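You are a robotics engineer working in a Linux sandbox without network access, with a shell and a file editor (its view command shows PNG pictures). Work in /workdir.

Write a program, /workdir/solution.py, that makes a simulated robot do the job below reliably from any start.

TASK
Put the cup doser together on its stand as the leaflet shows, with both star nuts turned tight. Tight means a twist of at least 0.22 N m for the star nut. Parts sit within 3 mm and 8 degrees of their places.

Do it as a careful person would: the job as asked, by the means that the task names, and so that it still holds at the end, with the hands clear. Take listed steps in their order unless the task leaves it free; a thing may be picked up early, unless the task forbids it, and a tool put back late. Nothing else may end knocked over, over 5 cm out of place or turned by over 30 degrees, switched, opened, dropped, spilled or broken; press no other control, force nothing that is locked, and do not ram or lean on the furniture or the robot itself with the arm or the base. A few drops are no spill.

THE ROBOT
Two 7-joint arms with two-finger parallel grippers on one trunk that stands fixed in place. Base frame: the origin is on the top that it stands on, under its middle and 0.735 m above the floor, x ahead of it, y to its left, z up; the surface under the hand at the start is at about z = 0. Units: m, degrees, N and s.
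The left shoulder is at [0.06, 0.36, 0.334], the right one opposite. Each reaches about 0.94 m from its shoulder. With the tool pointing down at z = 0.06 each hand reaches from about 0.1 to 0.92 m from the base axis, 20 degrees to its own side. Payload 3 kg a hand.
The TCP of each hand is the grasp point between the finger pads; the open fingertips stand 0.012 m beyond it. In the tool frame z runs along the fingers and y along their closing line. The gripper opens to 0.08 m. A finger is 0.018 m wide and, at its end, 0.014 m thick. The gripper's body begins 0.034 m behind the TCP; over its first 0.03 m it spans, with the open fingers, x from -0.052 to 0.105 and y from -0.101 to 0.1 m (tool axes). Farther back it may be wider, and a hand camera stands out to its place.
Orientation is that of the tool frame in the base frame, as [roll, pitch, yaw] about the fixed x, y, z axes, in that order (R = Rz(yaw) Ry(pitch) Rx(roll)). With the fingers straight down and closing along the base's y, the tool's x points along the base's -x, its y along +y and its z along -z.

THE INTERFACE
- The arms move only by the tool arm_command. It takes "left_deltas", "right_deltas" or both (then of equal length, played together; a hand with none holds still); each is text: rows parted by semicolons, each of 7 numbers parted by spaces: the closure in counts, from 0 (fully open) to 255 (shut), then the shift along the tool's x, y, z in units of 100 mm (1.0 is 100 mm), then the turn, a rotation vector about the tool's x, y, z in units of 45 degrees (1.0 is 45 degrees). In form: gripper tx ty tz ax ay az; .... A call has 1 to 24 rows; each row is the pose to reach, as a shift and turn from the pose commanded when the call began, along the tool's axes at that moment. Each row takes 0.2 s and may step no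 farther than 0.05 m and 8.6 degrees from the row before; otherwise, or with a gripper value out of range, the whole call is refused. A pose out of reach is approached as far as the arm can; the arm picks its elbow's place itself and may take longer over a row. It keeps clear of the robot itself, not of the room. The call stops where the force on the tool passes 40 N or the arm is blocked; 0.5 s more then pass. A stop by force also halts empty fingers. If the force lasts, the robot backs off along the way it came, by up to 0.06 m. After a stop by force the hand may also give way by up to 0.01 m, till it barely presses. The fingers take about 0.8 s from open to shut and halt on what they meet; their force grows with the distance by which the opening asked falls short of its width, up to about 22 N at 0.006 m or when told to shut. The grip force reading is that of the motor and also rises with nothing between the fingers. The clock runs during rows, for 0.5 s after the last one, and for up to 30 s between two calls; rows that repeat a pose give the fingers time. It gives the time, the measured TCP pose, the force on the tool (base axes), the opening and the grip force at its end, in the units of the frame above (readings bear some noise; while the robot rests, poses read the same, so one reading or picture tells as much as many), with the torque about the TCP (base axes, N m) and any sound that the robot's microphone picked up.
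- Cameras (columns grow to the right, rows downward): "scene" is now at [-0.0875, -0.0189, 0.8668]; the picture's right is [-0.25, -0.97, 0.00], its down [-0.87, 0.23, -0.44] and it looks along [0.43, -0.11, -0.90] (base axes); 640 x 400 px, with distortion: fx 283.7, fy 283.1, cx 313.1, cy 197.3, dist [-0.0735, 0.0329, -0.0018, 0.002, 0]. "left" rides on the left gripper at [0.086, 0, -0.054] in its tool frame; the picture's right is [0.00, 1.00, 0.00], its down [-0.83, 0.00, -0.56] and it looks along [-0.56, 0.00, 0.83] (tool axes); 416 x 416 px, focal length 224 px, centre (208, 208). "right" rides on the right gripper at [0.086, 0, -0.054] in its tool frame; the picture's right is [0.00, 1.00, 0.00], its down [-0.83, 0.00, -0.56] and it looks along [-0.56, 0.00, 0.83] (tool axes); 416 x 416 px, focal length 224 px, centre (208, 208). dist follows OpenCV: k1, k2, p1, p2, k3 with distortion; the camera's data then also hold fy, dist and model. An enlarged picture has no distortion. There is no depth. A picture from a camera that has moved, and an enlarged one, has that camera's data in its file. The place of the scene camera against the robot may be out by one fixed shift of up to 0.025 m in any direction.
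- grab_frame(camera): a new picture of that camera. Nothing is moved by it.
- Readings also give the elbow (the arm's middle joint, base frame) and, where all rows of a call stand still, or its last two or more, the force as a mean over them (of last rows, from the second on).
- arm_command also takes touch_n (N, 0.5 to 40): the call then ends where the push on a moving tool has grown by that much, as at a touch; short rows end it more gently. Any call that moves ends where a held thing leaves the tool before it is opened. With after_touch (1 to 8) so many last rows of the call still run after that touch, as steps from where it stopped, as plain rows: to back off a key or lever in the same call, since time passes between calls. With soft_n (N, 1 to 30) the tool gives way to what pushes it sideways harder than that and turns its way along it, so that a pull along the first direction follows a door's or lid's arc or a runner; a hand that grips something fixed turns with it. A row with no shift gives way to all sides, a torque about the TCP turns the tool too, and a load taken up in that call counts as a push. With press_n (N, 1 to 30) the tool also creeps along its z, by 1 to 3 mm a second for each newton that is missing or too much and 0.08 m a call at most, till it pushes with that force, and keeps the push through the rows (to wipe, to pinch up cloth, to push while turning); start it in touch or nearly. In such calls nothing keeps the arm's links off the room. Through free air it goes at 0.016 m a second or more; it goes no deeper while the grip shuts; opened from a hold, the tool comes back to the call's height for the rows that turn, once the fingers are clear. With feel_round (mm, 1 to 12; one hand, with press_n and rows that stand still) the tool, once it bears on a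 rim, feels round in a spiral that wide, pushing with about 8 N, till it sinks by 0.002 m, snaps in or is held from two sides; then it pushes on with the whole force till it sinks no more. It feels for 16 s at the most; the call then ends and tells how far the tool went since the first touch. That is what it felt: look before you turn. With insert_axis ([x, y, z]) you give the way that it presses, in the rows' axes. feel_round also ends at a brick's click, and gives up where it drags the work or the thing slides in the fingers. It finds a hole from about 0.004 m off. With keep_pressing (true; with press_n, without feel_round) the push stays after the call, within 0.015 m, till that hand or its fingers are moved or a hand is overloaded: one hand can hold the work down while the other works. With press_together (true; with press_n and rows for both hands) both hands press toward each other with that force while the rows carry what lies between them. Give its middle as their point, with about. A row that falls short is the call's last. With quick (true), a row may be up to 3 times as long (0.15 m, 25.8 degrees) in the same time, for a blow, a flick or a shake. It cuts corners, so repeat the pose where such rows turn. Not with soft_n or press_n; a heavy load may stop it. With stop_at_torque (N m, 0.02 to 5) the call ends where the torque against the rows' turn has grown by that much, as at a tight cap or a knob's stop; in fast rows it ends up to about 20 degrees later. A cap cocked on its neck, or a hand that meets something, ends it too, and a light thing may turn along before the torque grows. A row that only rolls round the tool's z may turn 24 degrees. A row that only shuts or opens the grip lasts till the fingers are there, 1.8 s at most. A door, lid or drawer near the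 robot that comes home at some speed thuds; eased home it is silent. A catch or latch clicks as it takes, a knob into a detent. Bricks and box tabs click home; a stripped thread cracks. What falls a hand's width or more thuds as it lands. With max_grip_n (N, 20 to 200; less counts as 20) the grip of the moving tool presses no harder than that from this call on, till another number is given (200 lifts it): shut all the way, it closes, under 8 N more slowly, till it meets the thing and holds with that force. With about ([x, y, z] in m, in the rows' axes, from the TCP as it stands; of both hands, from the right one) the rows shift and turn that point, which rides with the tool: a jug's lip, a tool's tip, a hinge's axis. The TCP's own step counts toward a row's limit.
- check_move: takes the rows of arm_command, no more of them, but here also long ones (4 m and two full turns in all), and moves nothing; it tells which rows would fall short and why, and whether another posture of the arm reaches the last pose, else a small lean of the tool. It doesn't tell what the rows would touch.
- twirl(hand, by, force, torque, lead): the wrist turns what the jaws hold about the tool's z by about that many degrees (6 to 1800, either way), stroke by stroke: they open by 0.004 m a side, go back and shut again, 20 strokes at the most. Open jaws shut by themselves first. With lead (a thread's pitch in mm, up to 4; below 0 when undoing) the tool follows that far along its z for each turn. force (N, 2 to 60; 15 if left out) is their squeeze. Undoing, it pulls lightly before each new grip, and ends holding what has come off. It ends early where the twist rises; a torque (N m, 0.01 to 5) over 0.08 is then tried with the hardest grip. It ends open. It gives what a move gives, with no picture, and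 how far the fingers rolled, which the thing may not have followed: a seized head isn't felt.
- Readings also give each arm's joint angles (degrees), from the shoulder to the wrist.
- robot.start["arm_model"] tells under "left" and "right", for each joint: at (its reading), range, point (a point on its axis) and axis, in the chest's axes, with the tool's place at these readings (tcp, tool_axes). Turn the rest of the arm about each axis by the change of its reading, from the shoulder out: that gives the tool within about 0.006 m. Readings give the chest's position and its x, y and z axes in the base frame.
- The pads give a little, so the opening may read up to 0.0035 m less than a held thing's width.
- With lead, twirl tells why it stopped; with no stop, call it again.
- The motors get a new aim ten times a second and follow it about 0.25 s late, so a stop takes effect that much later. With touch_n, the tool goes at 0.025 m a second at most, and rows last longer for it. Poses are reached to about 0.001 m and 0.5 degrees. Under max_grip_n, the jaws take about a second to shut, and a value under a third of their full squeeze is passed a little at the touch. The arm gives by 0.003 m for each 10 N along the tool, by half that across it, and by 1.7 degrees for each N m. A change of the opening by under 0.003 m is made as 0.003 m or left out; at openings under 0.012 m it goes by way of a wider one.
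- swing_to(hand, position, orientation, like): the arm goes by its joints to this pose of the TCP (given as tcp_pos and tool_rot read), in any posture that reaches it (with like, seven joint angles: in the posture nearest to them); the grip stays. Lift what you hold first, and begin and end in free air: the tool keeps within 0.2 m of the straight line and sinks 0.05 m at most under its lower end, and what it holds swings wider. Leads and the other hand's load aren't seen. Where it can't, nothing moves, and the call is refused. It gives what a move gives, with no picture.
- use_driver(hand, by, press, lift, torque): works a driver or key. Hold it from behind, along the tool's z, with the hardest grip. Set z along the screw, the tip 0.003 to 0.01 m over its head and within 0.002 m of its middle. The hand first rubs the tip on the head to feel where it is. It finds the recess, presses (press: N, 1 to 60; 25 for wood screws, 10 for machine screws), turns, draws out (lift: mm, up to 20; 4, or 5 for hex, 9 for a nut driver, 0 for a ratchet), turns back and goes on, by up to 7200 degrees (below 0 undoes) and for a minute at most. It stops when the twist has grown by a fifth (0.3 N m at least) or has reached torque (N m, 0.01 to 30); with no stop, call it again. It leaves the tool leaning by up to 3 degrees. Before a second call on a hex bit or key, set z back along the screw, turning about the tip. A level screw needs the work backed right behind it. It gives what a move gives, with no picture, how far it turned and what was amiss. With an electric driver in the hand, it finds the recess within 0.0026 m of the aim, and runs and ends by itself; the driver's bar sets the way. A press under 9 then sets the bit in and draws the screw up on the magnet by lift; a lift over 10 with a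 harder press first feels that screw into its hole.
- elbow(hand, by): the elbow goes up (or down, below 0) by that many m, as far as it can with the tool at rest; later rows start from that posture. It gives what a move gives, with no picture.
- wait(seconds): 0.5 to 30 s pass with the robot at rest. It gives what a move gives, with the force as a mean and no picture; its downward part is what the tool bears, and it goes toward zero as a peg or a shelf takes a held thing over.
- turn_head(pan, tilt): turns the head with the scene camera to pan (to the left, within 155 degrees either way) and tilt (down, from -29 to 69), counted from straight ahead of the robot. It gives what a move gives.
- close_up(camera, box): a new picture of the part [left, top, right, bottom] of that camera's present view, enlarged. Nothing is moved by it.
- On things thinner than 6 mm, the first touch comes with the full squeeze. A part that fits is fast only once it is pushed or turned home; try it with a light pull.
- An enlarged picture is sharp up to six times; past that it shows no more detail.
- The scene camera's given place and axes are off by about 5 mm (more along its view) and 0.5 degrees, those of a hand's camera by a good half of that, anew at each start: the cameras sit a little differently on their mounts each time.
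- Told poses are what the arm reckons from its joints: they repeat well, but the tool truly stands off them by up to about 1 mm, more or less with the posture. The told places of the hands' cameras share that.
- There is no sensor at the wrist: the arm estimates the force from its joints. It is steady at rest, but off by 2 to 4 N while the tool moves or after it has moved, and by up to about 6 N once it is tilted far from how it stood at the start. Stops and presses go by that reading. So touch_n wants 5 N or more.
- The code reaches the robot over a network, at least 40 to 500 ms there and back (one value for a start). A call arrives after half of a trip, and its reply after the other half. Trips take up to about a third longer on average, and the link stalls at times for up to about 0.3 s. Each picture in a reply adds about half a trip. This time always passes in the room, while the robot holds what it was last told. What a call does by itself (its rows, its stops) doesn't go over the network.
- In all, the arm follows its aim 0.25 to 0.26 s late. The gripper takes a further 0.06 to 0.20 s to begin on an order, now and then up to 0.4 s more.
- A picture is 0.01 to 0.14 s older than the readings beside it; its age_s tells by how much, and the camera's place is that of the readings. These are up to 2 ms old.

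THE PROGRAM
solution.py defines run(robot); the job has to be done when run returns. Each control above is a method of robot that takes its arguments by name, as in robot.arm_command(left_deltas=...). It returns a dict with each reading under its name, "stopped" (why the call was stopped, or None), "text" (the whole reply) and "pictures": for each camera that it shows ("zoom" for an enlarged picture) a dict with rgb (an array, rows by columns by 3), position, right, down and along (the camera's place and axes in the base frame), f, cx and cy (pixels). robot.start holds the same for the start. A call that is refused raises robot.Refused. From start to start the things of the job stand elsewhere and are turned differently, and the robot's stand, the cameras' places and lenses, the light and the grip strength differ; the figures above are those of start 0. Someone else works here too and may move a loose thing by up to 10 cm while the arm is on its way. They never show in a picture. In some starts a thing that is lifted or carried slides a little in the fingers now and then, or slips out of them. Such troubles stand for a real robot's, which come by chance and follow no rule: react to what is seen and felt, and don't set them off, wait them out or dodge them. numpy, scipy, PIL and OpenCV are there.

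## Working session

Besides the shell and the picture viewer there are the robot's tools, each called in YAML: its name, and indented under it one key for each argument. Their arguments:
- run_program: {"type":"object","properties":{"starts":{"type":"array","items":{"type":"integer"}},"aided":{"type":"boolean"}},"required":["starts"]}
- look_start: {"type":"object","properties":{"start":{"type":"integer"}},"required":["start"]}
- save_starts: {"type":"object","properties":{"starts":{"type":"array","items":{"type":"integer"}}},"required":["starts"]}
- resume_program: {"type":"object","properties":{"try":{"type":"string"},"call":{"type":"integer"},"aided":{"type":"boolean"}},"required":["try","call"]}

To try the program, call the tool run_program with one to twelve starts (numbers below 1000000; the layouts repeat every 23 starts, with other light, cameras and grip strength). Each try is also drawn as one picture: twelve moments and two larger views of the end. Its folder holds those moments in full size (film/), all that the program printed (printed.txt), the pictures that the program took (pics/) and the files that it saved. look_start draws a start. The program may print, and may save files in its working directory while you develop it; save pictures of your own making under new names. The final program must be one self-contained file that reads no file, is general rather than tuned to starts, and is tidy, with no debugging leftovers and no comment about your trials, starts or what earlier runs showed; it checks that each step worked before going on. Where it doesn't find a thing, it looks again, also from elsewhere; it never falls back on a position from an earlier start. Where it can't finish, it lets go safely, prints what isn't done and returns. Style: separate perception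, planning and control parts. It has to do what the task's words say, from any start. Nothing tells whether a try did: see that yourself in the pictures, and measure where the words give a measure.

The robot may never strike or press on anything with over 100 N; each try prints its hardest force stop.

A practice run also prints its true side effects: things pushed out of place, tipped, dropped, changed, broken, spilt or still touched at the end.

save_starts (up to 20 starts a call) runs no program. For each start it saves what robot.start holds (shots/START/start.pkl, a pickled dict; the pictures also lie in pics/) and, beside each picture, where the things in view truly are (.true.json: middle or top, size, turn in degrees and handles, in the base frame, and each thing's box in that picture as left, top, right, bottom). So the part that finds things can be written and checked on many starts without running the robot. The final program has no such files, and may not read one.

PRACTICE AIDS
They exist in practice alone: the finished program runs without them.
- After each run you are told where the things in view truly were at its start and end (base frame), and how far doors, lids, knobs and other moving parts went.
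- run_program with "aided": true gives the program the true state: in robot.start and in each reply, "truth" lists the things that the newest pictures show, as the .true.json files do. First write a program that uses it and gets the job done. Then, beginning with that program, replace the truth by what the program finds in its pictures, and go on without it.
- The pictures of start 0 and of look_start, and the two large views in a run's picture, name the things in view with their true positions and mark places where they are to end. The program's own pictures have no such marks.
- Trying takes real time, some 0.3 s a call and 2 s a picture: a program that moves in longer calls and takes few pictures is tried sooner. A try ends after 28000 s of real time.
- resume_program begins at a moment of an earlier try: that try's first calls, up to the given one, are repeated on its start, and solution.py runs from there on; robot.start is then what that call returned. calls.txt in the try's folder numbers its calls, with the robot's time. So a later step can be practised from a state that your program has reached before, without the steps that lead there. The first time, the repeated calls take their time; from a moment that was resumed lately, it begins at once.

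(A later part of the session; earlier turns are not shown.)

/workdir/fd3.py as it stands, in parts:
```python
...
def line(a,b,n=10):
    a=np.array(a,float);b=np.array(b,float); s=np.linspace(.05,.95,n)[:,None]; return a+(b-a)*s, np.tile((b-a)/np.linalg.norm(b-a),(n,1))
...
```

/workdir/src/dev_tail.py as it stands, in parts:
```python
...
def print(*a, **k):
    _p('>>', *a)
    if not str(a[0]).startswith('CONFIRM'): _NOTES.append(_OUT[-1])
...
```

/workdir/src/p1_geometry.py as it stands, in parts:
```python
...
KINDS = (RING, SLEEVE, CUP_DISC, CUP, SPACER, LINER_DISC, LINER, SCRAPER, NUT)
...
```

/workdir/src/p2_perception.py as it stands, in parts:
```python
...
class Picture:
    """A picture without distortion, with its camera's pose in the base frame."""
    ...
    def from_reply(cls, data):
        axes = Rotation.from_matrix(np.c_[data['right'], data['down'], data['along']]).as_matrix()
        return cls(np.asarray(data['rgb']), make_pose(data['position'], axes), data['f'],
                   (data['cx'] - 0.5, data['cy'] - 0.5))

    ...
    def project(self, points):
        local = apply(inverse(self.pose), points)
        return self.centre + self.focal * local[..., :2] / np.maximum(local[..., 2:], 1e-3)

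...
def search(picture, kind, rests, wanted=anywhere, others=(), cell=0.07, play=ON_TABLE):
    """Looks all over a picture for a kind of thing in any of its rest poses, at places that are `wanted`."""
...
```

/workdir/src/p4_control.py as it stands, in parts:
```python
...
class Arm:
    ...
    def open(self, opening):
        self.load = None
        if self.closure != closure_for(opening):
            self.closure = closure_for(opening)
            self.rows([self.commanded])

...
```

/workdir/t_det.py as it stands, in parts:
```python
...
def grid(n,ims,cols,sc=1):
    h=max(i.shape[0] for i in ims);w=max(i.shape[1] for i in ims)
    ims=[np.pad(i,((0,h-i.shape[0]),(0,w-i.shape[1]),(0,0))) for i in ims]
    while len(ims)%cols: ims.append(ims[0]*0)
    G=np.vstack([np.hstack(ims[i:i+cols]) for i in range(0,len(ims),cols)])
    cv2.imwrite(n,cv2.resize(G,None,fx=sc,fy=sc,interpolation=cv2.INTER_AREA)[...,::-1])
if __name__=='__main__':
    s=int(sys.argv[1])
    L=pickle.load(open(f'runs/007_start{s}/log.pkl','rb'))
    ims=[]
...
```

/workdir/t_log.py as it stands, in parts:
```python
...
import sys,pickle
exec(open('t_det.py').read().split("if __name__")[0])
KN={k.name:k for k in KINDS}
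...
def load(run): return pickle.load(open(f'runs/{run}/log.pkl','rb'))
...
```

View /workdir/v/a.png

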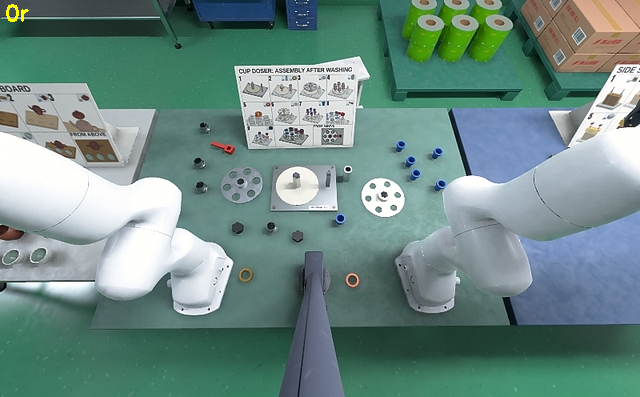

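View /workdir/runs/021_start3/film.png

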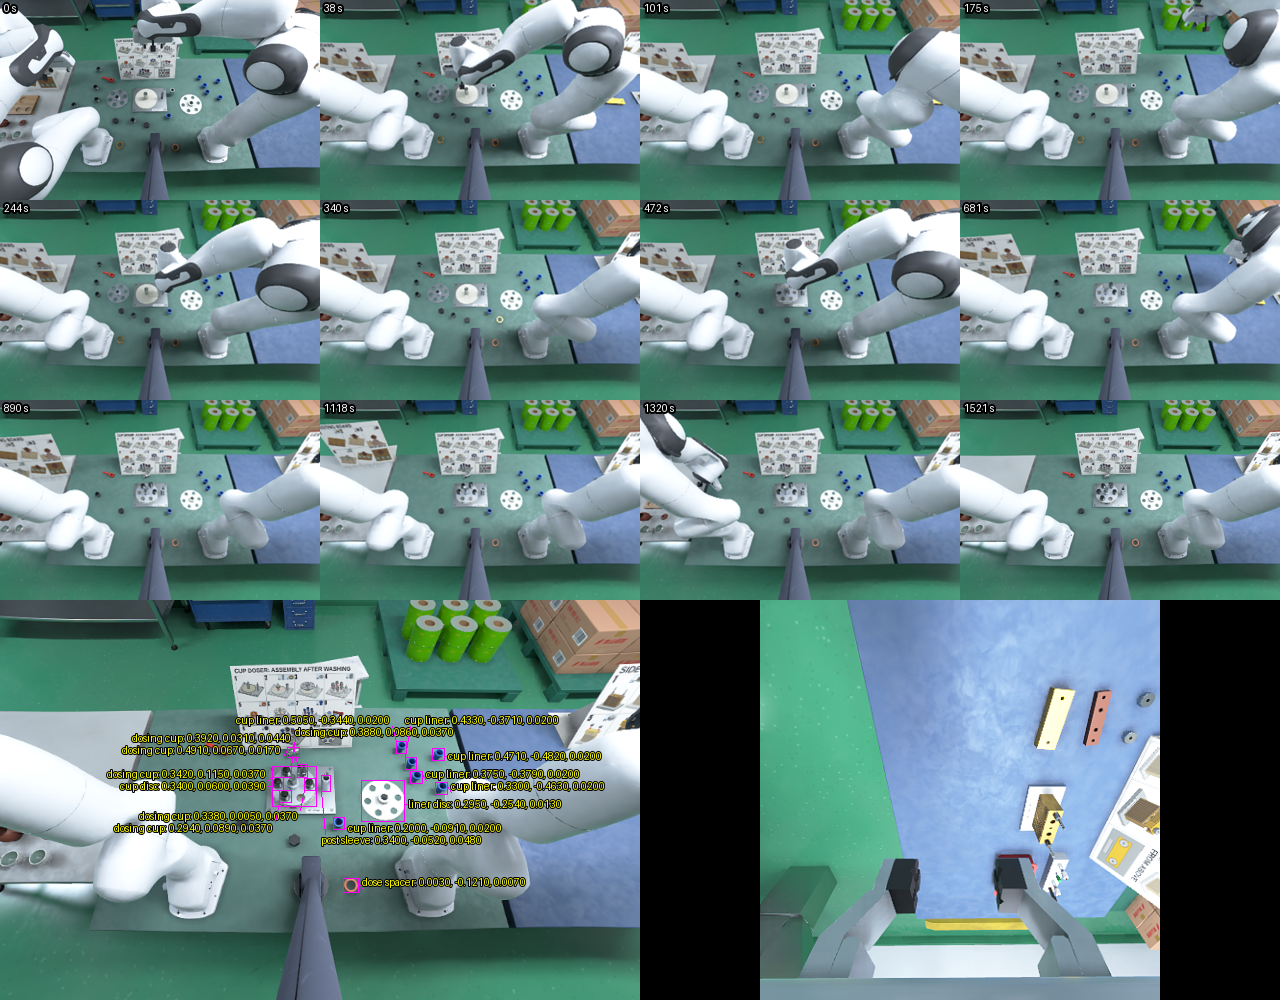

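```bash
cd /workdir && cat > t_top.py <<'E'
exec(open('t_det.py').read().split("if __name__")[0])
ims=[]
for s in range(12):
    L=pickle.load(open(f'runs/007_start{s}/log.pkl','rb'))
    if s==0: print([ (e.keys(), e['pic']['rgb'].shape) for e in L[:2]], len(L))
    pic=Picture.from_reply(L[int(sys.argv[1])]['pic'])
    xs=np.arange(1.0,-0.3,-0.004); ys=np.arange(1.3,-1.3,-0.004)
    P=np.stack([*np.meshgrid(xs,ys,indexing='ij'),np.zeros((len(xs),len(ys)))],-1)
    uv=pic.project(P).astype(np.float32)
    im=cv2.remap(pic.rgb,uv[...,0],uv[...,1],cv2.INTER_LINEAR)
    for y in np.arange(-1.2,1.21,0.2):
        u=int((1.3-y)/0.004); cv2.line(im,(u,0),(u,12),(255,255,0),1); cv2.putText(im,'%.1f'%y,(u-10,24),0,0.35,(255,255,0))
    for x in np.arange(-0.2,1.0,0.2):
        v=int((1.0-x)/0.004); cv2.line(im,(0,v),(12,v),(255,255,0),1); cv2.putText(im,'%.1f'%x,(14,v+4),0,0.35,(255,255,0))
    cv2.putText(im,str(s),(300,310),0,0.8,(255,0,255),2)
    ims.append(im)
grid('v/a.png',ims,3,1)
E
python3 t_top.py 0
```

```text
[(dict_keys(['pic', 'cam', 'tag', 'state']), (397, 640, 3)), (dict_keys(['pic', 'cam', 'tag', 'state']), (397, 640, 3))] 9
```

View /workdir/v/a.png

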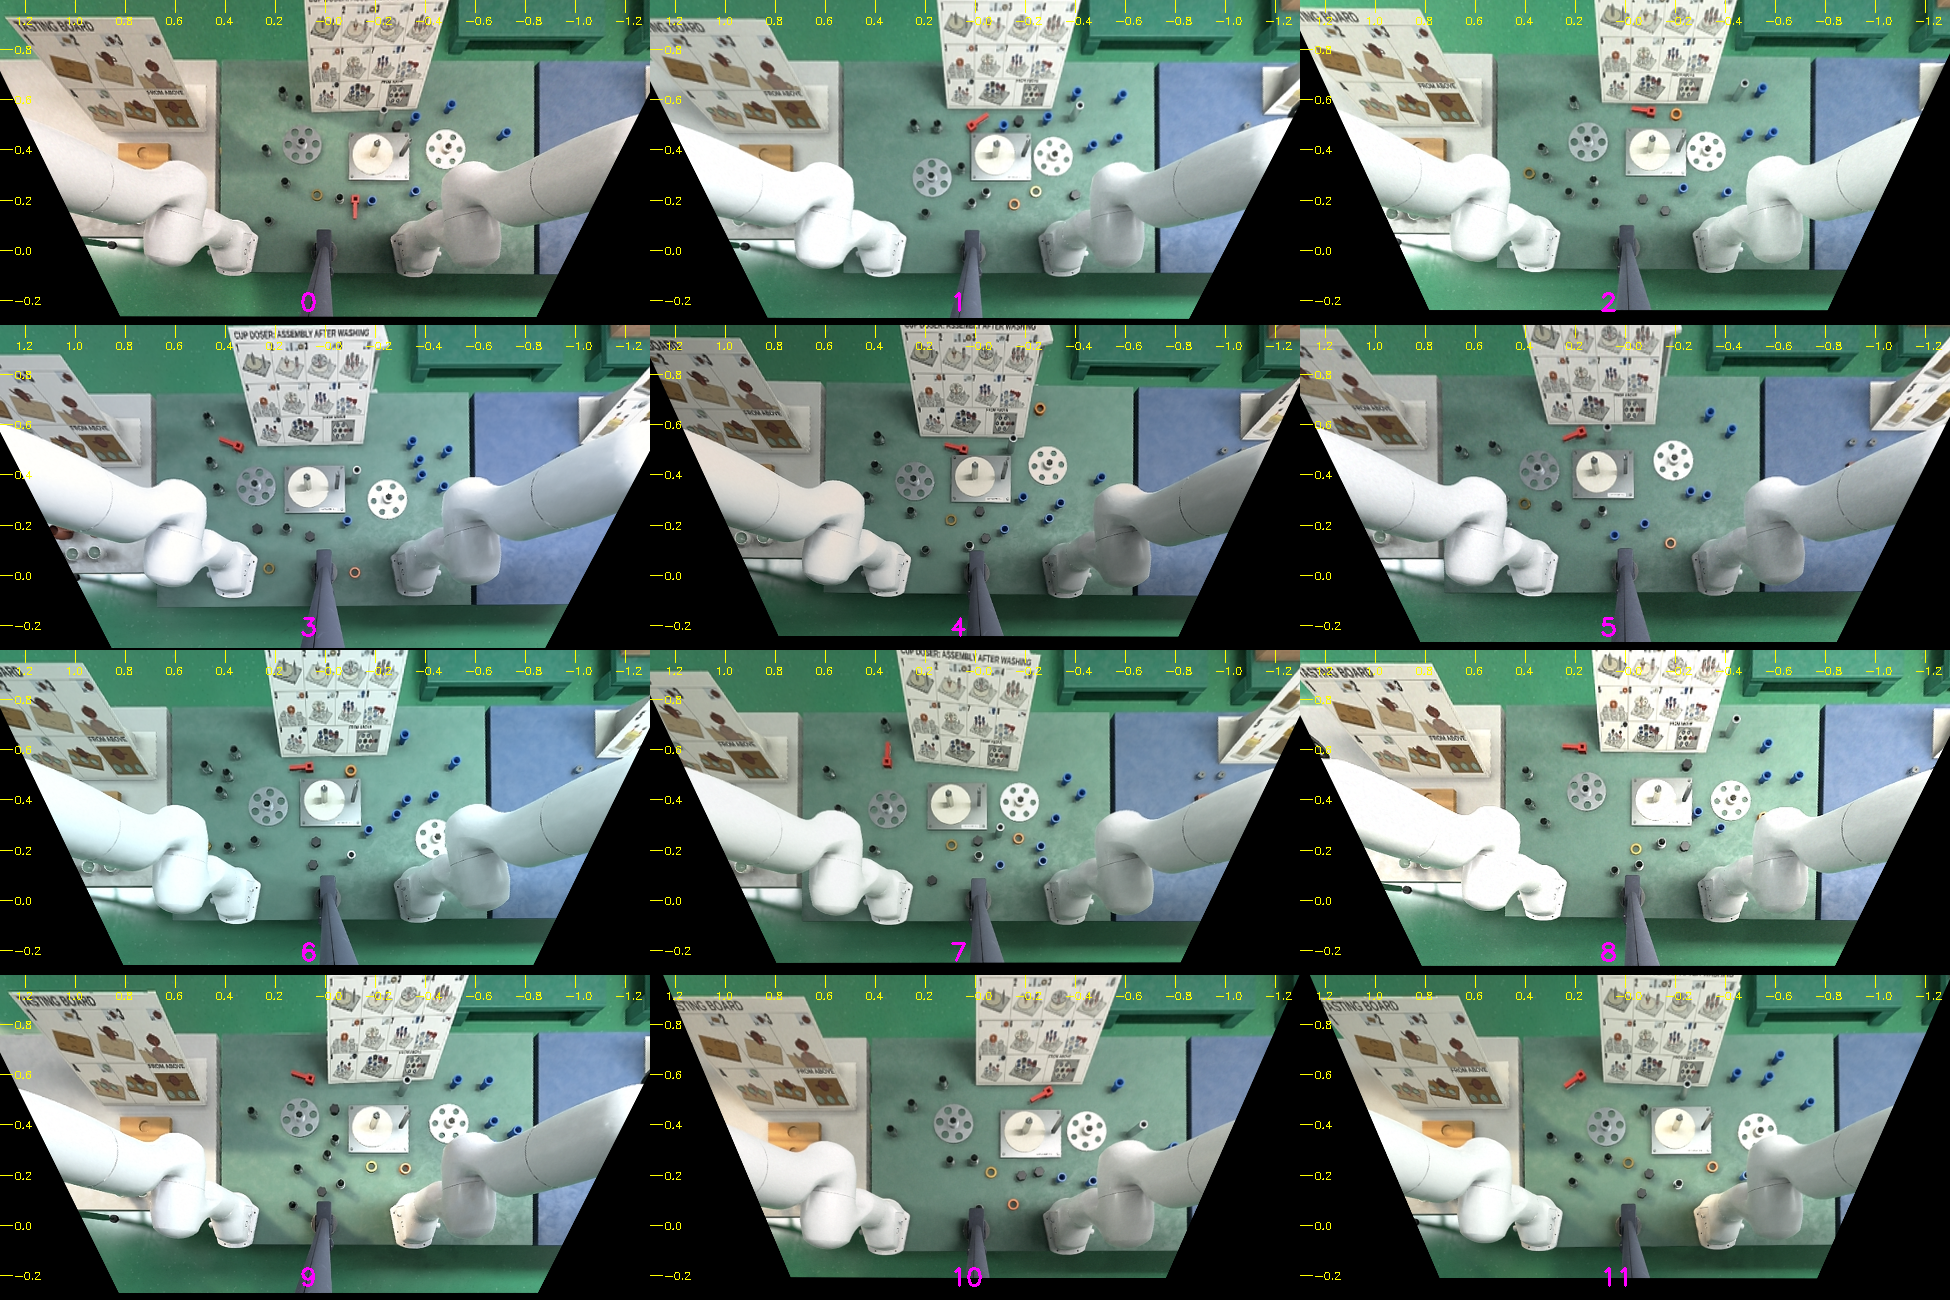

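```bash
cd /workdir && grep -l "slipped" runs/*/dev.txt; grep -h -B4 -A3 "left the tool" runs/0{17,18,19,20,21}*/dev.txt | cut -c1-230 | head -70
```

```text
runs/020_start7/dev.txt
runs/021_start3/dev.txt
[1336] put_down  t=2276.9 real=6100 cpu=1214
[1337]   extra {'every row is in reach': ''}
[1338]   swung left 1 [-29.9  -8.7  47.  167.   19.9  20.  -62. ] dq [-41.  -2.  46.  -1.  19.   1. -14.] elbow off 0.039 err 0.0007 0.29
[1339]   extra {'every row is in reach': ''}
[1340]   call arm_command left {'touch_n': 10} stopped: stopped in row 2 (left hand): the held thing left the tool [0.3895, 0.2909, 0.086] F [-0.9, 0.8, 0.5] T [0.02, -0.17, -0.04] w 0.0 {'t': 2310.4}
[1340] >> Trying again: the star nut slipped out of the fingers.
[1341] fit_part ==== 18 star nut t=2312.4 real=6260 cpu=1323
[1341] take_stock  t=2312.4 real=6260 cpu=1323
--
[485]   locate p77 review dosing cup sup 0.57 shown 1.00 col 0.46 d [-1.96  1.25 -0.05] r [-0.08  0.03 -0.66]
[485] grip left dosing cup [0.292, 0.564] cost 11.1 tilt 0 q [-11.6 -12.8 -37.2 171.9 -23.2  19.8 -41.2] t=820.5 real=1150 cpu=136
[487]   locate p78 grip dosing cup sup 0.61 shown 1.00 col 0.35 d [ 2.08 -0.24 -0.63] r [-0.01 -0.27 -5.31]
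[490] line_up left w 0.0293 held [-0.3827  0.     39.1016] t=830.4 real=1162 cpu=137
[492]   call arm_command left {} stopped: stopped in row 23 (left hand): the held thing left the tool [0.4055, 0.2767, 0.1629] F [-0.2, 0.6, -0.1] T [-0.01, -0.18, -0.03] w 0.0 {'t': 835.9, 'heard': 'thud'}
[492]   swung None left 1 [  53.9  -18.8  -45.6  163.   -26.9   32.9 -134.3] dq [  5.  -4. -38.   3. -23.  -2.  61.] elbow off 0.065 err 0.1761 72.35
[492] >> Trying again: the dosing cup slipped out of the fingers.
[492] fit_part ==== 6 dosing cup t=835.9 real=1173 cpu=137grep: runs/018*/dev.txt: No such file or directory
grep: runs/019*/dev.txt: No such file or directory
```

```bash
cd /workdir && grep -n -A32 "==== 6 dosing" runs/021_start3/dev.txt | cut -c1-250 | head -60
```

```text
227:[480] fit_part ==== 6 dosing cup t=814.2 real=1142 cpu=135
228-[483]   swung True left 1 [-11.6 -12.8 -37.2 171.9 -23.2  19.8 -41.2] dq [ 5. -1. -6. -0. -4.  0.  3.] elbow off 0.009 err 0.0012 0.14
229-[485]   locate p77 review dosing cup sup 0.46 shown 1.00 col 0.69 d [ 0.06 -0.69  0.03] r [  0.03   0.05 -17.92]
230-[485]   locate p77 review dosing cup sup 0.52 shown 1.00 col 0.36 d [ 1.44 -0.05  0.18] r [  0.06   0.   -22.56]
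231-[485]   locate p77 review dosing cup sup 0.57 shown 1.00 col 0.46 d [-1.96  1.25 -0.05] r [-0.08  0.03 -0.66]
232-[485] grip left dosing cup [0.292, 0.564] cost 11.1 tilt 0 q [-11.6 -12.8 -37.2 171.9 -23.2  19.8 -41.2] t=820.5 real=1150 cpu=136
233-[487]   locate p78 grip dosing cup sup 0.61 shown 1.00 col 0.35 d [ 2.08 -0.24 -0.63] r [-0.01 -0.27 -5.31]
234-[490] line_up left w 0.0293 held [-0.3827  0.     39.1016] t=830.4 real=1162 cpu=137
235-[492]   call arm_command left {} stopped: stopped in row 23 (left hand): the held thing left the tool [0.4055, 0.2767, 0.1629] F [-0.2, 0.6, -0.1] T [-0.01, -0.18, -0.03] w 0.0 {'t': 835.9, 'heard': 'thud'}
236-[492]   swung None left 1 [  53.9  -18.8  -45.6  163.   -26.9   32.9 -134.3] dq [  5.  -4. -38.   3. -23.  -2.  61.] elbow off 0.065 err 0.1761 72.35
237-[492] >> Trying again: the dosing cup slipped out of the fingers.
238:[492] fit_part ==== 6 dosing cup t=835.9 real=1173 cpu=137
239-[492] take_stock  t=835.9 real=1173 cpu=137
240-[495]   swung True left 1 [-23.3  15.9 -75.6  94.5  15.6  81.9 -10.7] dq [ 67.  11. -76.  -0.  16.   2. -11.] elbow off 0.067 err 0.0002 0.14
241-[506]   discover [79, 80, 81, 82, 83, 84, 85, 86] ['liner disc [0.293, -0.254]', 'cup liner [0.505, -0.345]', 'scraper [0.517, 0.364]', 'cup liner [0.47, -0.483]', 'cup liner [0.432, -0.372]', 'dose spacer [0.002, -0.12]', 'cup liner [0.374, -0.3
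242-[508]   swung True right 1 [-58.1 -23.    7.  156.3  -5.2  65.3 -19. ] dq [-6. -0.  6.  0.  2. -0. -2.] elbow off 0.014 err 0.0010 0.22
243-[510]   discover [87] [] missing ['star nut']
244-[512]   swung True right 1 [-75.7   5.1 -15.1  95.1   1.4  79.9  -1.1] dq [ 14.   0. -15.   0.   1.  -0.  -1.] elbow off 0.006 err 0.0003 0.22
245-[515]   swung True left 1 [-63.8 -26.5  15.4 158.9  -0.6  65.6 -20.4] dq [-14.  -1.  15.   0.   6.  -1.  -5.] elbow off 0.037 err 0.0012 0.47
246-[517]   discover [88] ['star nut [0.239, 0.497]'] missing []
247-[517] relocate dosing cup [0.333, 0.411] t=895.0 real=1299 cpu=203
248-[520]   swung True left 1 [-41.6 -12.3  35.2 168.6  13.9  32.6  -9.9] dq [-31.  -2.  35.  -0.  14.   1.  -9.] elbow off 0.041 err 0.0008 0.29
249-[522]   locate p89 review dosing cup sup 0.42 shown 1.00 col 0.76 d [-2.17 -2.21  0.08] r [  0.01   0.13 -14.55]
250-[522]   locate p89 review star nut sup 0.35 shown 0.82 col 0.71 d [-5.98 13.26 -0.07] r [0.02 0.03 2.71]
251-[522]   discover [89] [] missing ['star nut']
252-[522] grip left dosing cup [0.331, 0.409] cost 5.1 tilt 10 q [-41.6 -12.3  35.2 168.6  13.9  32.6  -9.9] t=902.3 real=1307 cpu=205
253-[524]   locate p90 grip dosing cup sup 0.64 shown 1.00 col 0.50 d [ 1.2   1.27 -0.14] r [ 0.08 -0.28  0.8 ]
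254-[528]   fit p91 measure_load dosing cup sup 0.60 shown 0.83 col 0.45 d [ 0.7   0.48 -0.01] r [ 0.08 -0.39  0.04]
255-[528]   locate p91 measure_load dosing cup sup 0.61 shown 0.83 col 0.45 d [ 1.05  0.6  -0.06] r [ 0.24 -0.86  0.34]
256-[528] put_down  t=913.1 real=1321 cpu=205
257-[532]   swung True left 1 [ 16.6 -14.3   5.  169.3  -0.6  35.3  -8.1] dq [-1.  0.  1. -0.  0.  0. -0.] elbow off 0.002 err 0.0009 0.23
258-[535]   call arm_command left {'touch_n': 5} stopped: stopped in row 7 (left hand): the force on the tool changed by as much as was asked [0.3296, 0.2596, 0.0382] F [-2.5, 1.0, 1.2] T [-0.19, -0.34, 0.01] w 0.0295 {'t': 925.3}
259-[541]   swung True left 1 [-45.    7.8 -48.3  94.8   5.9  80.4  -4. ] dq [ 45.   3. -48.  -0.   6.   0.  -4.] elbow off 0.025 err 0.0024 0.33
260-[548]   swung True right 2 [ 46.6  40.2  23.   96.8 -20.3  47.2 -26.1] dq [-19.   3.  22.  -1. -20.   2.  12.] elbow off 0.057 err 0.0014 0.17
261-[550]   locate p92 review dosing cup sup 0.47 shown 1.00 col 0.52 d [-1.36  0.39 -0.11] r [ 0.03  0.06 12.99]
262-[550]   locate p92 review star nut sup 0.67 shown 1.00 col 1.00 d [-1.79 -0.03 -0.17] r [0.02 0.04 0.37]
263-[550] grip right dosing cup [0.328, 0.26] cost 4.5 tilt 0 q [ 46.6  40.2  23.   96.8 -20.3  47.2 -26.1] t=952.2 real=1368 cpu=207
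264-[552]   locate p93 grip dosing cup sup 0.70 shown 1.00 col 0.33 d [-0.43  1.52 -0.28] r [  0.19   0.13 -19.97]
265-[555] line_up right w 0.0288 held [ 0.0683  0.     38.3006] t=961.9 real=1380 cpu=208
266-[557]   swung True right 1 [ 28.4  14.5  31.5 126.4 -11.7  41.7 -52.9] dq [-30.   2.  30.  -0. -11.   1.   8.] elbow off 0.038 err 0.0006 0.10
267-[559]   fit p94 measure_load dosing cup sup 0.54 shown 0.85 col 0.27 d [-0.14 -0.17 -0.  ] r [ 0.38  0.21 -0.03]
268-[559]   locate p94 measure_load dosing cup sup 0.53 shown 0.85 col 0.27 d [-0.79  0.71 -0.52] r [0.75 0.59 1.41]
269-[559]   locate p94 measure_load dosing cup sup 0.53 shown 0.85 col 0.27 d [-0.79  0.71 -0.52] r [0.75 0.59 1.41]
270-[559]   fit p94 sight_seat cup disc sup 0.77 shown 0.37 col 0.97 d [ 0.33 -0.42  0.12] r [ 0.   -0.   -0.45]
```

```bash
cd /workdir && sed -n 150,226p runs/021_start3/dev.txt | grep -v "swung\|locate p.. review" | cut -c1-260; echo; sed -n '/\[1340\] >>/,$p' runs/020_start7/dev.txt | grep -v "swung\|extra\|ROUTE" | cut -c1-260 | head -30
```

```text
[305] grip left dosing cup [0.604, 0.38] cost 5.1 tilt 0 q [ -5.5  19.5   3.2 128.8  -2.6  31.4 -45.1] t=517.6 real=724 cpu=90
[307]   locate p46 grip dosing cup sup 0.60 shown 1.00 col 0.23 d [ 0.63 -0.33 -0.47] r [-0.01 -0.12  5.9 ]
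[310] line_up left w 0.0291 held [ 0.0297  0.     37.9933] t=527.3 real=738 cpu=91
[316]   fit p47 measure_load dosing cup sup 0.55 shown 0.85 col 0.48 d [ 0.13 -0.06 -0.06] r [-0.   -0.21  0.05]
[316]   locate p47 measure_load dosing cup sup 0.54 shown 0.85 col 0.49 d [ 0.98  0.01 -0.54] r [ 0.02 -0.41 -2.21]
[316]   fit p47 sight_seat cup disc sup 0.70 shown 0.39 col 0.87 d [-0.33  0.28 -0.15] r [0.01 0.01 0.22]
[318]   fit p48 measure_load dosing cup sup 0.65 shown 0.85 col 0.67 d [-0.15  0.02  0.03] r [ 0.05 -0.02  0.02]
[318]   locate p48 measure_load dosing cup sup 0.65 shown 0.85 col 0.67 d [-0.31  0.1   0.11] r [ 0.24  0.05 -1.29]
[318]   fit p48 sight_seat cup disc sup 0.61 shown 0.11 col 0.69 d [ 0.57 -0.15  0.12] r [ 0.   -0.    0.39]
[321] slide_home seated 55.7 short -0.0 t=541.7 real=766 cpu=91
[322]   pushed 7  to 62.2 at 68.3 F [0.7, -0.1, 1.6]
[323]   call arm_command left {'press_n': 8, 'feel_round': 3} stopped: stopped in row 3 (left hand): it sank and bears again, or is held from two sides [0.3925, 0.0337, 0.0663] F [1.4, 1.5, 1.1] T [-0.07, -0.09, 0.0] w 0.0288 {'t': 555.0, 'the left tool went s
[325]   pushed 14  to 55.7 at 66.3 F [0.6, 0.8, 2.8]
[327]   pushed 20 sway to 55.7 at 62.4 F [6.2, -2.0, 1.5]
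[329]   pushed 20  to 55.7 at 62.4 F [6.5, -3.4, 1.0]
[332]   fit p49 sight_seat cup disc sup 0.64 shown 0.71 col 0.93 d [-0.29  0.52 -0.01] r [-0.    0.01 -3.67]
[332] HEIGHT dosing cup None tcp 0.1812
[332] take_stock  t=568.2 real=838 cpu=91
[346]   discover [50, 51, 52, 53, 54, 55, 56, 57] ['liner disc [0.293, -0.254]', 'cup liner [0.505, -0.345]', 'scraper [0.518, 0.364]', 'cup liner [0.47, -0.483]', 'cup liner [0.374, -0.38]', 'cup liner [0.432, -0.372]', 'dose spacer [0.002, -0.12]', 'cup line
[350]   discover [58] [] missing ['dosing cup', 'star nut']
[357]   discover [59] ['dosing cup [0.292, 0.565]', 'dosing cup [0.24, 0.498]'] missing ['dosing cup', 'star nut']
[364]   discover [60] ['star nut [0.145, 0.055]'] missing ['dosing cup']
[368]   discover [61] [] missing ['dosing cup']
[382]   discover [62] [] missing ['dosing cup']
[390]   discover [63] [] missing ['dosing cup']
[397]   discover [64] [] missing ['dosing cup']
[402]   discover [65] [] missing ['dosing cup']
[412]   discover [66] [] missing ['dosing cup']
[416]   discover [67] [] missing ['dosing cup']
[426]   discover [68] [] missing ['dosing cup']
[432]   discover [69] [] missing ['dosing cup']
[444]   discover [70] [] missing ['dosing cup']
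[455]   fit p71 sight_seat cup disc sup 0.68 shown 0.67 col 0.94 d [-0.09 -0.16 -0.17] r [-0.   0.  -0.1]
[455] HEIGHT dosing cup None tcp 0.1832
[455] fit_part ==== 5 dosing cup t=776.6 real=1083 cpu=132
[460] grip left dosing cup [0.434, 0.436] cost 5.9 tilt 0 q [-31.5  -0.4  19.8 159.3   0.2  21.1 -41.8] t=782.7 real=1091 cpu=134
[462]   locate p73 grip dosing cup sup 0.58 shown 1.00 col 0.46 d [ 1.52 -0.22 -0.56] r [ 0.03 -0.21 -8.67]
[465] line_up left w 0.0293 held [-0.3956  0.     38.5994] t=792.0 real=1102 cpu=134
[469]   fit p74 measure_load dosing cup sup 0.47 shown 0.85 col 0.29 d [-0.18  0.04 -0.06] r [ 0.23 -0.14  0.02]
[469]   locate p74 measure_load dosing cup sup 0.47 shown 0.85 col 0.28 d [ 0.09  0.46 -0.24] r [ 0.56 -0.34 -1.55]
[469]   locate p74 measure_load dosing cup sup 0.47 shown 0.85 col 0.28 d [ 0.09  0.46 -0.24] r [ 0.56 -0.34 -1.55]
[469]   fit p74 sight_seat cup disc sup 0.70 shown 0.38 col 0.93 d [-0.48 -0.14 -0.45] r [-0.01 -0.   -0.24]
[471]   fit p75 measure_load dosing cup sup 0.56 shown 0.84 col 0.34 d [-0.01  0.23  0.05] r [ 0.12 -0.07  0.01]
[471]   locate p75 measure_load dosing cup sup 0.54 shown 0.85 col 0.33 d [ 0.4   0.97 -0.45] r [ 0.28 -0.09 -2.92]
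[471]   fit p75 sight_seat cup disc sup 0.62 shown 0.11 col 0.91 d [0.58 0.25 0.05] r [0.   0.   0.23]
[474] slide_home seated 56.2 short -0.0 t=805.5 real=1127 cpu=135
[475]   pushed 7  to 62.7 at 63.1 F [-1.6, 1.8, 0.5]
[477]   pushed 14  to 56.2 at 56.2 F [-1.3, 0.2, -0.2]
[480]   fit p76 sight_seat cup disc sup 0.67 shown 0.62 col 0.94 d [-0.75 -0.1  -0.14] r [-0.01 -0.    2.46]
[480] HEIGHT dosing cup -2.1 tcp 0.1843

[1340] >> Trying again: the star nut slipped out of the fingers.
[1341] fit_part ==== 18 star nut t=2312.4 real=6260 cpu=1323
[1341] take_stock  t=2312.4 real=6260 cpu=1323
[1353]   discover [290, 291, 292, 293, 294, 295, 296, 297] ['star nut [0.394, 0.295]', 'star nut [0.084, 0.186]'] missing []
[1353] relocate star nut [0.394, 0.295] t=2321.0 real=6287 cpu=1336
[1363]   locate p298 review star nut sup 0.65 shown 1.00 col 0.98 d [-1.53 -0.35  0.05] r [ 0.04 -0.02  0.01]
[1363] grip right star nut [0.392, 0.294] cost 0.8 tilt 0 q [61.6 47.7  1.7 78.9 -1.5 53.3  8.7] t=2352.9 real=6319 cpu=1341
[1365]   locate p299 grip star nut sup 0.80 shown 1.00 col 1.00 d [-0.07  0.14  0.37] r [ 0.07 -0.06  0.19]
[1369]   fit p300 measure_load star nut sup 0.76 shown 1.00 col 1.00 d [-0.2   0.21  0.23] r [ 0.03 -0.   -0.02]
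[1369]   locate p300 measure_load star nut sup 0.77 shown 1.00 col 1.00 d [-0.58 -0.28  0.73] r [ 0.08  0.04 -0.01]
[1369] put_down  t=2365.0 real=6333 cpu=1341
[1375] >> Trying again: there is no clear way for the right arm.
[1375] fit_part ==== 18 star nut t=2365.0 real=6486 cpu=1443
[1375] line_up right w 0.0386 held [-0.0912  0.2798 24.5657] t=2365.0 real=6486 cpu=1443
[1375] put_down  t=2365.0 real=6486 cpu=1443
[1380]   call arm_command right {'touch_n': 5} stopped: stopped in row 7 (right hand): the force on the tool changed by as much as was asked [0.3903, 0.2899, 0.025] F [0.2, 0.1, 1.7] T [0.03, 0.17, -0.32] w 0.0386 {'t': 2433.6}
[1382] >> Trying again: the star nut has to be gripped anew.
[1382] fit_part ==== 18 star nut t=2436.3 real=6648 cpu=1546
[1382] relocate star nut [0.39, 0.29] t=2436.3 real=6654 cpu=1551
[1387]   locate p301 review star nut sup 0.66 shown 1.00 col 0.98 d [ 0.12 -0.29  0.08] r [ 0.04 -0.01 -0.13]
[1387] grip right star nut [0.39, 0.29] cost 2.5 tilt 0 q [60.  46.8  4.1 80.8 -3.9 52.6  5.2] t=2446.2 real=6667 cpu=1555
[1389]   locate p302 grip star nut sup 0.81 shown 1.00 col 1.00 d [-0.54  0.28  0.3 ] r [ 0.08 -0.06  0.14]
[1393]   fit p303 measure_load star nut sup 0.76 shown 1.00 col 1.00 d [0.19 0.72 0.37] r [ 0.1  -0.02 -0.02]
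[1393]   locate p303 measure_load star nut sup 0.78 shown 1.00 col 1.00 d [-0.28  0.03  1.05] r [0.26 0.07 0.06]
[1393] put_down  t=2458.0 real=6681 cpu=1555
[1398]   call arm_command right {'touch_n': 5} stopped: stopped in row 7 (right hand): the force on the tool changed by as much as was asked [0.3908, 0.2904, 0.0246] F [0.1, 0.1, 1.2] T [0.29, 0.1, -0.16] w 0.0386 {'t': 2496.1}
[1400] relocate star nut [0.391, 0.291] t=2498.8 real=6851 cpu=1665
[1405]   locate p304 review star nut sup 0.67 shown 1.00 col 0.98 d [-0.24 -0.33  0.06] r [ 0.03 -0.02  0.04]
[1405] grip right star nut [0.391, 0.291] cost 2.7 tilt 0 q [59.  46.9  5.3 80.8 -5.1 52.5  5.8] t=2508.8 real=6864 cpu=1669
[1407]   locate p305 grip star nut sup 0.81 shown 1.00 col 1.00 d [0.1  0.09 0.44] r [ 0.07 -0.06  0.05]
```

```bash
cd /workdir && python3 t_log.py 021_start3 v/a.png 47 48 49r 75 48r 75r && python3 - <<'E'
import pickle,numpy as np
L=pickle.load(open('/workdir/runs/021_start3/log.pkl','rb'))
for i in range(316,331):
    c=L['calls'][i]; r=c[2]
    if 'left_tcp_pos' in r: print(i+1,c[0],{k:v for k,v in c[1].items() if 'deltas' not in k and k!='insert_axis'},r['left_tcp_pos'],r['left_tool_rot'],r['left_ft_force'],r['left_wrist_torque'],r['left_width'],{k:v for k,v in r.items() if k.startswith('the')})
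E
```

```text
317 arm_command {'touch_n': 10} [0.3881, 0.0342, 0.0725] [179.5, 0.1, -178.5] [-1.3, 1.6, 0.4] [-0.16, -0.3, -0.08] 0.0291 {}
319 arm_command {} [0.3892, 0.034, 0.0725] [179.5, 0.1, -178.5] [-1.6, 1.3, -0.3] [-0.08, -0.35, -0.14] 0.0291 {}
320 arm_command {} [0.3892, 0.0339, 0.0723] [179.5, -0.5, -178.6] [-1.5, 1.2, -0.1] [-0.1, -0.34, -0.15] 0.0291 {}
321 arm_command {} [0.3892, 0.034, 0.0722] [179.5, -0.4, -178.6] [-1.5, 1.2, -0.3] [-0.11, -0.35, -0.15] 0.0291 {}
322 arm_command {'touch_n': 7} [0.3898, 0.0329, 0.0683] [179.7, -0.2, -178.5] [0.7, -0.1, 1.6] [-0.2, -0.23, -0.05] 0.0288 {}
323 arm_command {'press_n': 8, 'feel_round': 3} [0.3925, 0.0337, 0.0663] [-179.4, -0.3, -177.3] [1.4, 1.5, 1.1] [-0.07, -0.09, 0.0] 0.0288 {'the left tool went since the first touch': [0.0036, 0.0002, -0.0021]}
324 arm_command {'touch_n': 6} [0.3912, 0.0315, 0.0665] [-179.4, -0.1, 179.8] [1.7, 0.7, -0.1] [-0.07, -0.18, -0.02] 0.0288 {}
325 arm_command {'touch_n': 14} [0.392, 0.0313, 0.0663] [-179.4, -0.2, 179.7] [0.6, 0.8, 2.8] [-0.01, -0.14, 0.01] 0.0288 {}
326 arm_command {'touch_n': 20} [0.3962, 0.0319, 0.0615] [-179.2, 0.2, -178.2] [8.0, -1.1, 12.6] [-0.21, -0.32, 0.13] 0.0288 {}
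327 arm_command {} [0.3952, 0.0315, 0.0624] [-179.3, 0.3, -178.3] [6.2, -2.0, 1.5] [-0.27, -0.49, 0.11] 0.0288 {}
328 arm_command {'touch_n': 20} [0.3962, 0.0315, 0.0614] [-179.2, 0.0, -178.2] [7.1, -1.3, 13.1] [-0.12, -0.25, 0.03] 0.0288 {}
329 arm_command {} [0.3951, 0.0316, 0.0624] [-179.1, 0.3, -178.3] [6.5, -3.4, 1.0] [-0.27, -0.43, 0.11] 0.0288 {}
330 arm_command {} [0.395, 0.0317, 0.0623] [-179.2, 0.3, -178.2] [-1.5, 1.6, -1.2] [-0.13, -0.26, 0.03] 0.0358 {}
331 arm_command {} [0.393, 0.0331, 0.1812] [-179.1, -0.3, -178.2] [-1.8, 2.2, -0.4] [-0.13, -0.41, -0.1] 0.0358 {}
```

View /workdir/v/a.png

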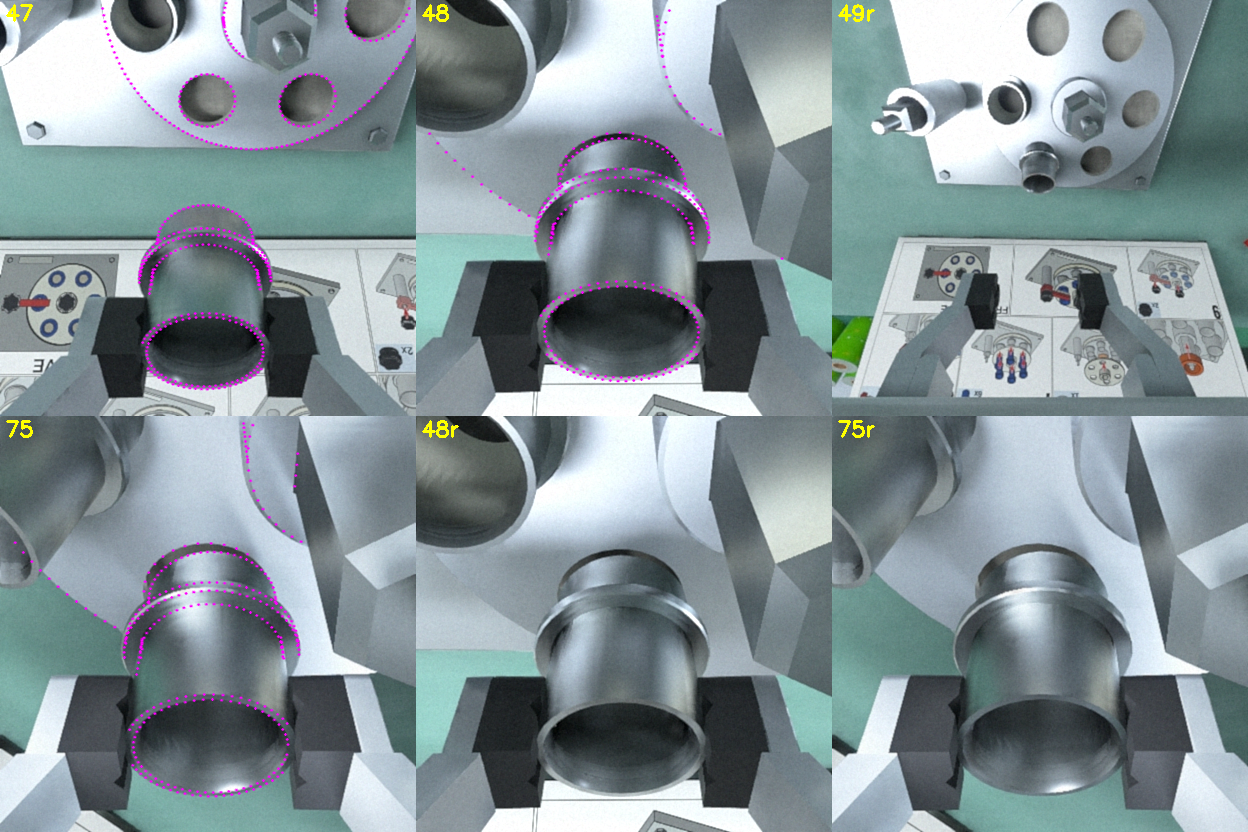

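```bash
cd /workdir && cat > t_ins.py <<'E'
import sys,glob,re
for d in sorted(glob.glob('runs/*/dev.txt')):
    if not any(d.startswith('runs/'+p) for p in sys.argv[1:]): continue
    L=open(d).read().split('\n'); kind=None; out=[]
    for i,l in enumerate(L):
        if 'measure_load' in l: kind=l.split('measure_load ')[1].split(' sup')[0]
        if 'line_up' in l: side=l.split()[2][0]
        if 'slide_home' in l:
            seated=float(l.split('seated ')[1].split()[0]); s=[]
            for m in L[i+1:i+14]:
                if 'fit_part' in m: break
                if 'pushed' in m: s.append('%s%s:%.1f'%(m.split()[2],'s' if 'sway' in m else '',float(m.split(' at ')[1].split()[0])-seated))
                if 'feel_round' in m: s.append('FEEL'+(m.split('first touch\': ')[1].split(']')[0]+']' if 'first touch' in m else ''))
                if 'HEIGHT' in m: s.append('H'+m.split(' tcp')[0].split()[-1])
            out.append(f'{kind[-9:]} {side} '+' '.join(s))
    if out: print(d); print('\n'.join('   '+o for o in out if re.search(KINDS if (KINDS:=__import__('os').environ.get('K','')) else '.',o)) ) if False else print('\n'.join('   '+o for o in out if re.search(__import__('os').environ.get('K','.'),o)))
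E
K='g cup' python3 t_ins.py 016 017 020 021
```

```text
runs/017_start0/dev.txt
   osing cup r 7:6.8 14:-0.2 H-2.2
   osing cup r 7:6.5 14:-0.2 H-1.2
   osing cup r 7:6.9 14:0.2 H-2.3
runs/017_start3/dev.txt

runs/017_start5/dev.txt
   osing cup l 7:6.2 14:0.0 H-2.2
   osing cup l 7:5.9 14:-0.1 H-1.5
   osing cup r 7:6.7 14:0.4 H-1.4
   osing cup r 7:6.3 14:-0.1 H-2.0
   osing cup r 7:13.7 FEEL[-0.0015, -0.0001, -0.0145] 14:-0.4 H-1.4
   osing cup r 7:6.5 14:0.0 H-2.9
runs/017_start8/dev.txt
   osing cup r 7:6.4 14:0.0 H-2.7
   osing cup r 7:6.8 14:0.0 H-1.1
   osing cup l 7:6.9 14:0.6 H-1.9
   osing cup l 7:6.3 14:-0.2 H-2.0
   osing cup l 7:6.6 14:0.0 H-1.2
   osing cup l 7:6.4 14:0.2 H-3.8
runs/020_start2/dev.txt
   osing cup r 7:6.5 14:-0.1 H-3.0
   osing cup r 7:6.6 14:-0.1 H-1.8
   osing cup r 7:6.7 14:0.2 H-2.1
   osing cup r 7:7.1 14:0.3 H-1.7
   osing cup r 7:14.2 FEEL[-0.0022, -0.003, -0.0139] 14:0.1 H-1.8
   osing cup r 7:12.7 FEEL[-0.0002, -0.0018, 0.0002] 14:-0.8 H-1.7
runs/020_start3/dev.txt

runs/020_start7/dev.txt
   osing cup r 7:6.3 14:0.2 H-1.3
   osing cup l 7:6.4 14:-0.2 H-0.9
   osing cup l 7:6.4 14:0.5 H-1.9
   osing cup l 7:7.2 14:-0.1 H-2.6
   osing cup l 7:6.7 14:0.2 H-2.4
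   osing cup r 7:6.4 14:-0.3 H-1.2
runs/020_start9/dev.txt
   osing cup l 7:7.1 14:-0.2 H-2.5
   osing cup l 7:6.2 14:0.1 H-1.5
   osing cup l 7:5.9 14:0.5 H-0.9
   osing cup l 7:7.2 14:0.3 H-2.3
   osing cup r 7:13.4 FEEL[-0.0025, -0.0007, -0.0134] 14:0.2 H-0.8
   osing cup r 7:6.8 14:0.3 H-2.0
runs/021_start0/dev.txt
   osing cup r 7:6.6 14:0.4 H-0.4
   osing cup r 7:12.8 FEEL[0.0018, 0.0006, -0.0131] 14:-0.3 H1.1
   osing cup r 7:6.2 14:0.1 H-2.2
   osing cup r 7:6.3 14:0.2 H-2.9
   osing cup r 7:6.4 14:0.2 H-2.0
   osing cup l 7:6.6 14:0.2 H-1.8
runs/021_start3/dev.txt
   osing cup r 7:6.2 14:0.0 H-2.7
   osing cup l 7:12.6 FEEL[0.0036, 0.0002, -0.0021] 14:10.6 20s:6.7 20:6.7 HNone
   osing cup l 7:6.9 14:0.0 H-2.1
   osing cup r 7:6.7 14:0.2 H-2.2
   osing cup r 7:7.3 14:0.3 H-1.8
```

```bash
cd /workdir && cat > t_ins2.py <<'E'
import sys,glob,re,pickle,numpy as np
from scipy.spatial.transform import Rotation
np.set_printoptions(precision=1,suppress=True,linewidth=200)
for d in sorted(glob.glob('runs/*/dev.txt')):
    if not any(d.startswith('runs/'+p) for p in sys.argv[1:]): continue
    T=open(d).read().split('\n'); L=None
    for i,l in enumerate(T):
        if 'measure_load' in l: kind=l.split('measure_load ')[1].split(' sup')[0]; pic=l.split()[2]
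        if 'sight_seat' in l: ss=l.split('sup ')[1]
        if 'line_up' in l: side=l.split()[2]
        if 'slide_home' in l and any('feel_round' in m for m in T[i+1:i+4]):
            L=L or pickle.load(open(d.replace('dev.txt','log.pkl'),'rb'))
            n=int(l[1:l.index(']')]); seated=float(l.split('seated ')[1].split()[0])
            R=[c[2] for c in L['calls'][n-2:n+7] if side+'_tcp_pos' in c[2]]
            R0=L['calls'][n-1][2] if side+'_tcp_pos' in L['calls'][n-1][2] else L['calls'][n-2][2]
            A=Rotation.from_euler('xyz',R0[side+'_tool_rot'],True).as_matrix(); p0=np.array(R0[side+'_tcp_pos'])
            print(d[5:-8],kind,side,pic,ss)
            print('    ',' '.join(str(np.r_[((np.array(c[2][side+'_tcp_pos'])-p0)@A*1000)[:2],c[2][side+'_tcp_pos'][2]*1000-seated]) for c in L['calls'][n:n+5] if side+'_tcp_pos' in c[2]))
E
python3 t_ins2.py 016 017 020 021; K='liner|eeve|ring|pacer|disc|per' python3 t_ins.py 017_start8 021_start0 020_start7
```

```text
017_start5 dosing cup right p80 0.77 shown 0.10 col 0.88 d [-0.1  -0.33  0.29] r [ 0.01  0.01 -0.28]
     [ 0.  -0.4 13.7] [-1.6 -0.6 -0.8] [-1.6 -0.6 -0.4] [-1.6 -0.6 -0.5] [  0.8   0.8 126.4]
017_start5 cup liner right p123 0.86 shown 0.22 col 0.82 d [ 0.26 -0.34  0.22] r [ 0.01  0.02 -0.15]
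     [-0.6  0.2 29.1] [-2.1 -2.   3.9] [-1.3 -0.3  4.1] [-1.5 -1.1  0.4] [-1.  -0.6 -0.9]
020_start2 dosing cup right p60 0.74 shown 0.10 col 0.84 d [-0.    0.22 -0.03] r [-0.  -0.  -0.5]
     [ 0.2 -0.8 14.2] [-2.3  2.2  0. ] [-2.3  1.9  0.1] [-2.3  1.8  0.1] [-1.4  1.3  0.1]
020_start2 dosing cup right p68 0.57 shown 0.15 col 0.68 d [-0.14 -0.35  0.29] r [ 0.   -0.01  0.21]
     [-0.9  1.3 12.7] [ 0.4 -1.2 -0.5] [ 1.4  0.3 -0.8] [ 1.3  0.2 -0.8] [ 1.3  0.2 -0.8]
020_start9 dosing cup right p83 0.62 shown 0.08 col 0.66 d [-0.12  0.2   0.14] r [0. 0. 0.]
     [-0.  -0.4 13.4] [-2.6  0.2 -0.1] [-1.9 -1.5  0.4] [-1.9 -1.5  0.2] [-1.6 -1.4 -0.9]
021_start0 dosing cup right p46 0.59 shown 0.11 col 0.67 d [ 0.14 -0.94 -0.06] r [0.   0.   0.42]
     [-1.   0.2 12.8] [-3.1  0.1 -0.6] [-2.3 -1.1 -0.3] [-2.3 -1.1 -0.3] [-2.3 -1.1 -0.4]
021_start3 dosing cup left p48 0.61 shown 0.11 col 0.69 d [ 0.57 -0.15  0.12] r [ 0.   -0.    0.39]
     [-0.6 -1.1 12.6] [-3.3 -0.4 10.6] [-2.  -2.6 10.8] [-2.8 -2.8 10.6] [-7.  -2.4  5.8]
runs/017_start8/dev.txt
   st sleeve r 7:83.7 14:5.7 H-0.4
   rust ring r 7:67.2 14:46.4 H-0.7
   cup disc r 7:57.0 14:24.3 H-0.1
   se spacer r 7:31.3 14:8.1 H-0.3
   iner disc r 7:16.8 14:0.5 H0.6
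   cup liner l 7:23.2 22:-2.4 28:8.3 H-0.0
   cup liner r 7:23.0 22:-3.2 28:6.9 H0.1
   cup liner r 7:22.9 22:-1.5 28:8.0 H-0.9
   cup liner r 7:23.4 22:-3.5 28:6.0 H-1.3
   cup liner l 7:24.1 22:-2.3 28:7.0 H-0.9
   cup liner l 7:24.4 22:-2.6 28:7.5 H-0.5
   scraper l 7:12.1 14:1.2 H1.7
runs/020_start7/dev.txt
   st sleeve l 7:83.2 14:6.5 H0.9
   rust ring r 7:67.2 14:45.4 H-2.2
   cup disc r 7:57.0 14:23.6 H-0.2
   se spacer l 7:31.2 14:7.7 H-1.8
   iner disc l 7:17.4 14:0.4 H0.6
   cup liner l 7:21.9 22:-0.5 28:7.9 H-1.3
   cup liner l 7:23.6 22:-2.4 28:7.2 H0.4
   cup liner r 7:23.6 22:-2.4 28:6.6 H0.1
   cup liner r 7:24.1 22:-1.4 28:7.5 H1.2
   cup liner l 7:24.3 22:-1.5 28:7.4 H-0.2
   cup liner l 7:23.4 22:-1.6 28:7.6 H-1.2
   scraper r 7:11.9 14:0.4 H1.1
runs/021_start0/dev.txt
   st sleeve r 7:83.4 14:6.4 H0.8
   rust ring r 7:67.4 14:46.4 H-0.7
   cup disc r 7:56.4 14:24.5 H-0.1
   se spacer r 7:31.4 14:8.0 H-1.0
   iner disc r 7:17.3 14:0.6 H0.5
   cup liner r 7:23.3 22:-2.8 28:7.1 H0.2
   cup liner r 7:23.8 22:-2.8 28:6.8 H0.1
   cup liner r 7:22.6 22:-2.5 28:6.3 H-1.5
   cup liner l 7:23.5 22:-3.2 28:6.4 H0.8
   cup liner l 7:23.8 22:-2.8 28:7.0 H-1.9
   cup liner r 7:24.4 22:-2.4 28:7.2 H-1.0
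   scraper r 7:12.3 14:0.4 H1.2
```

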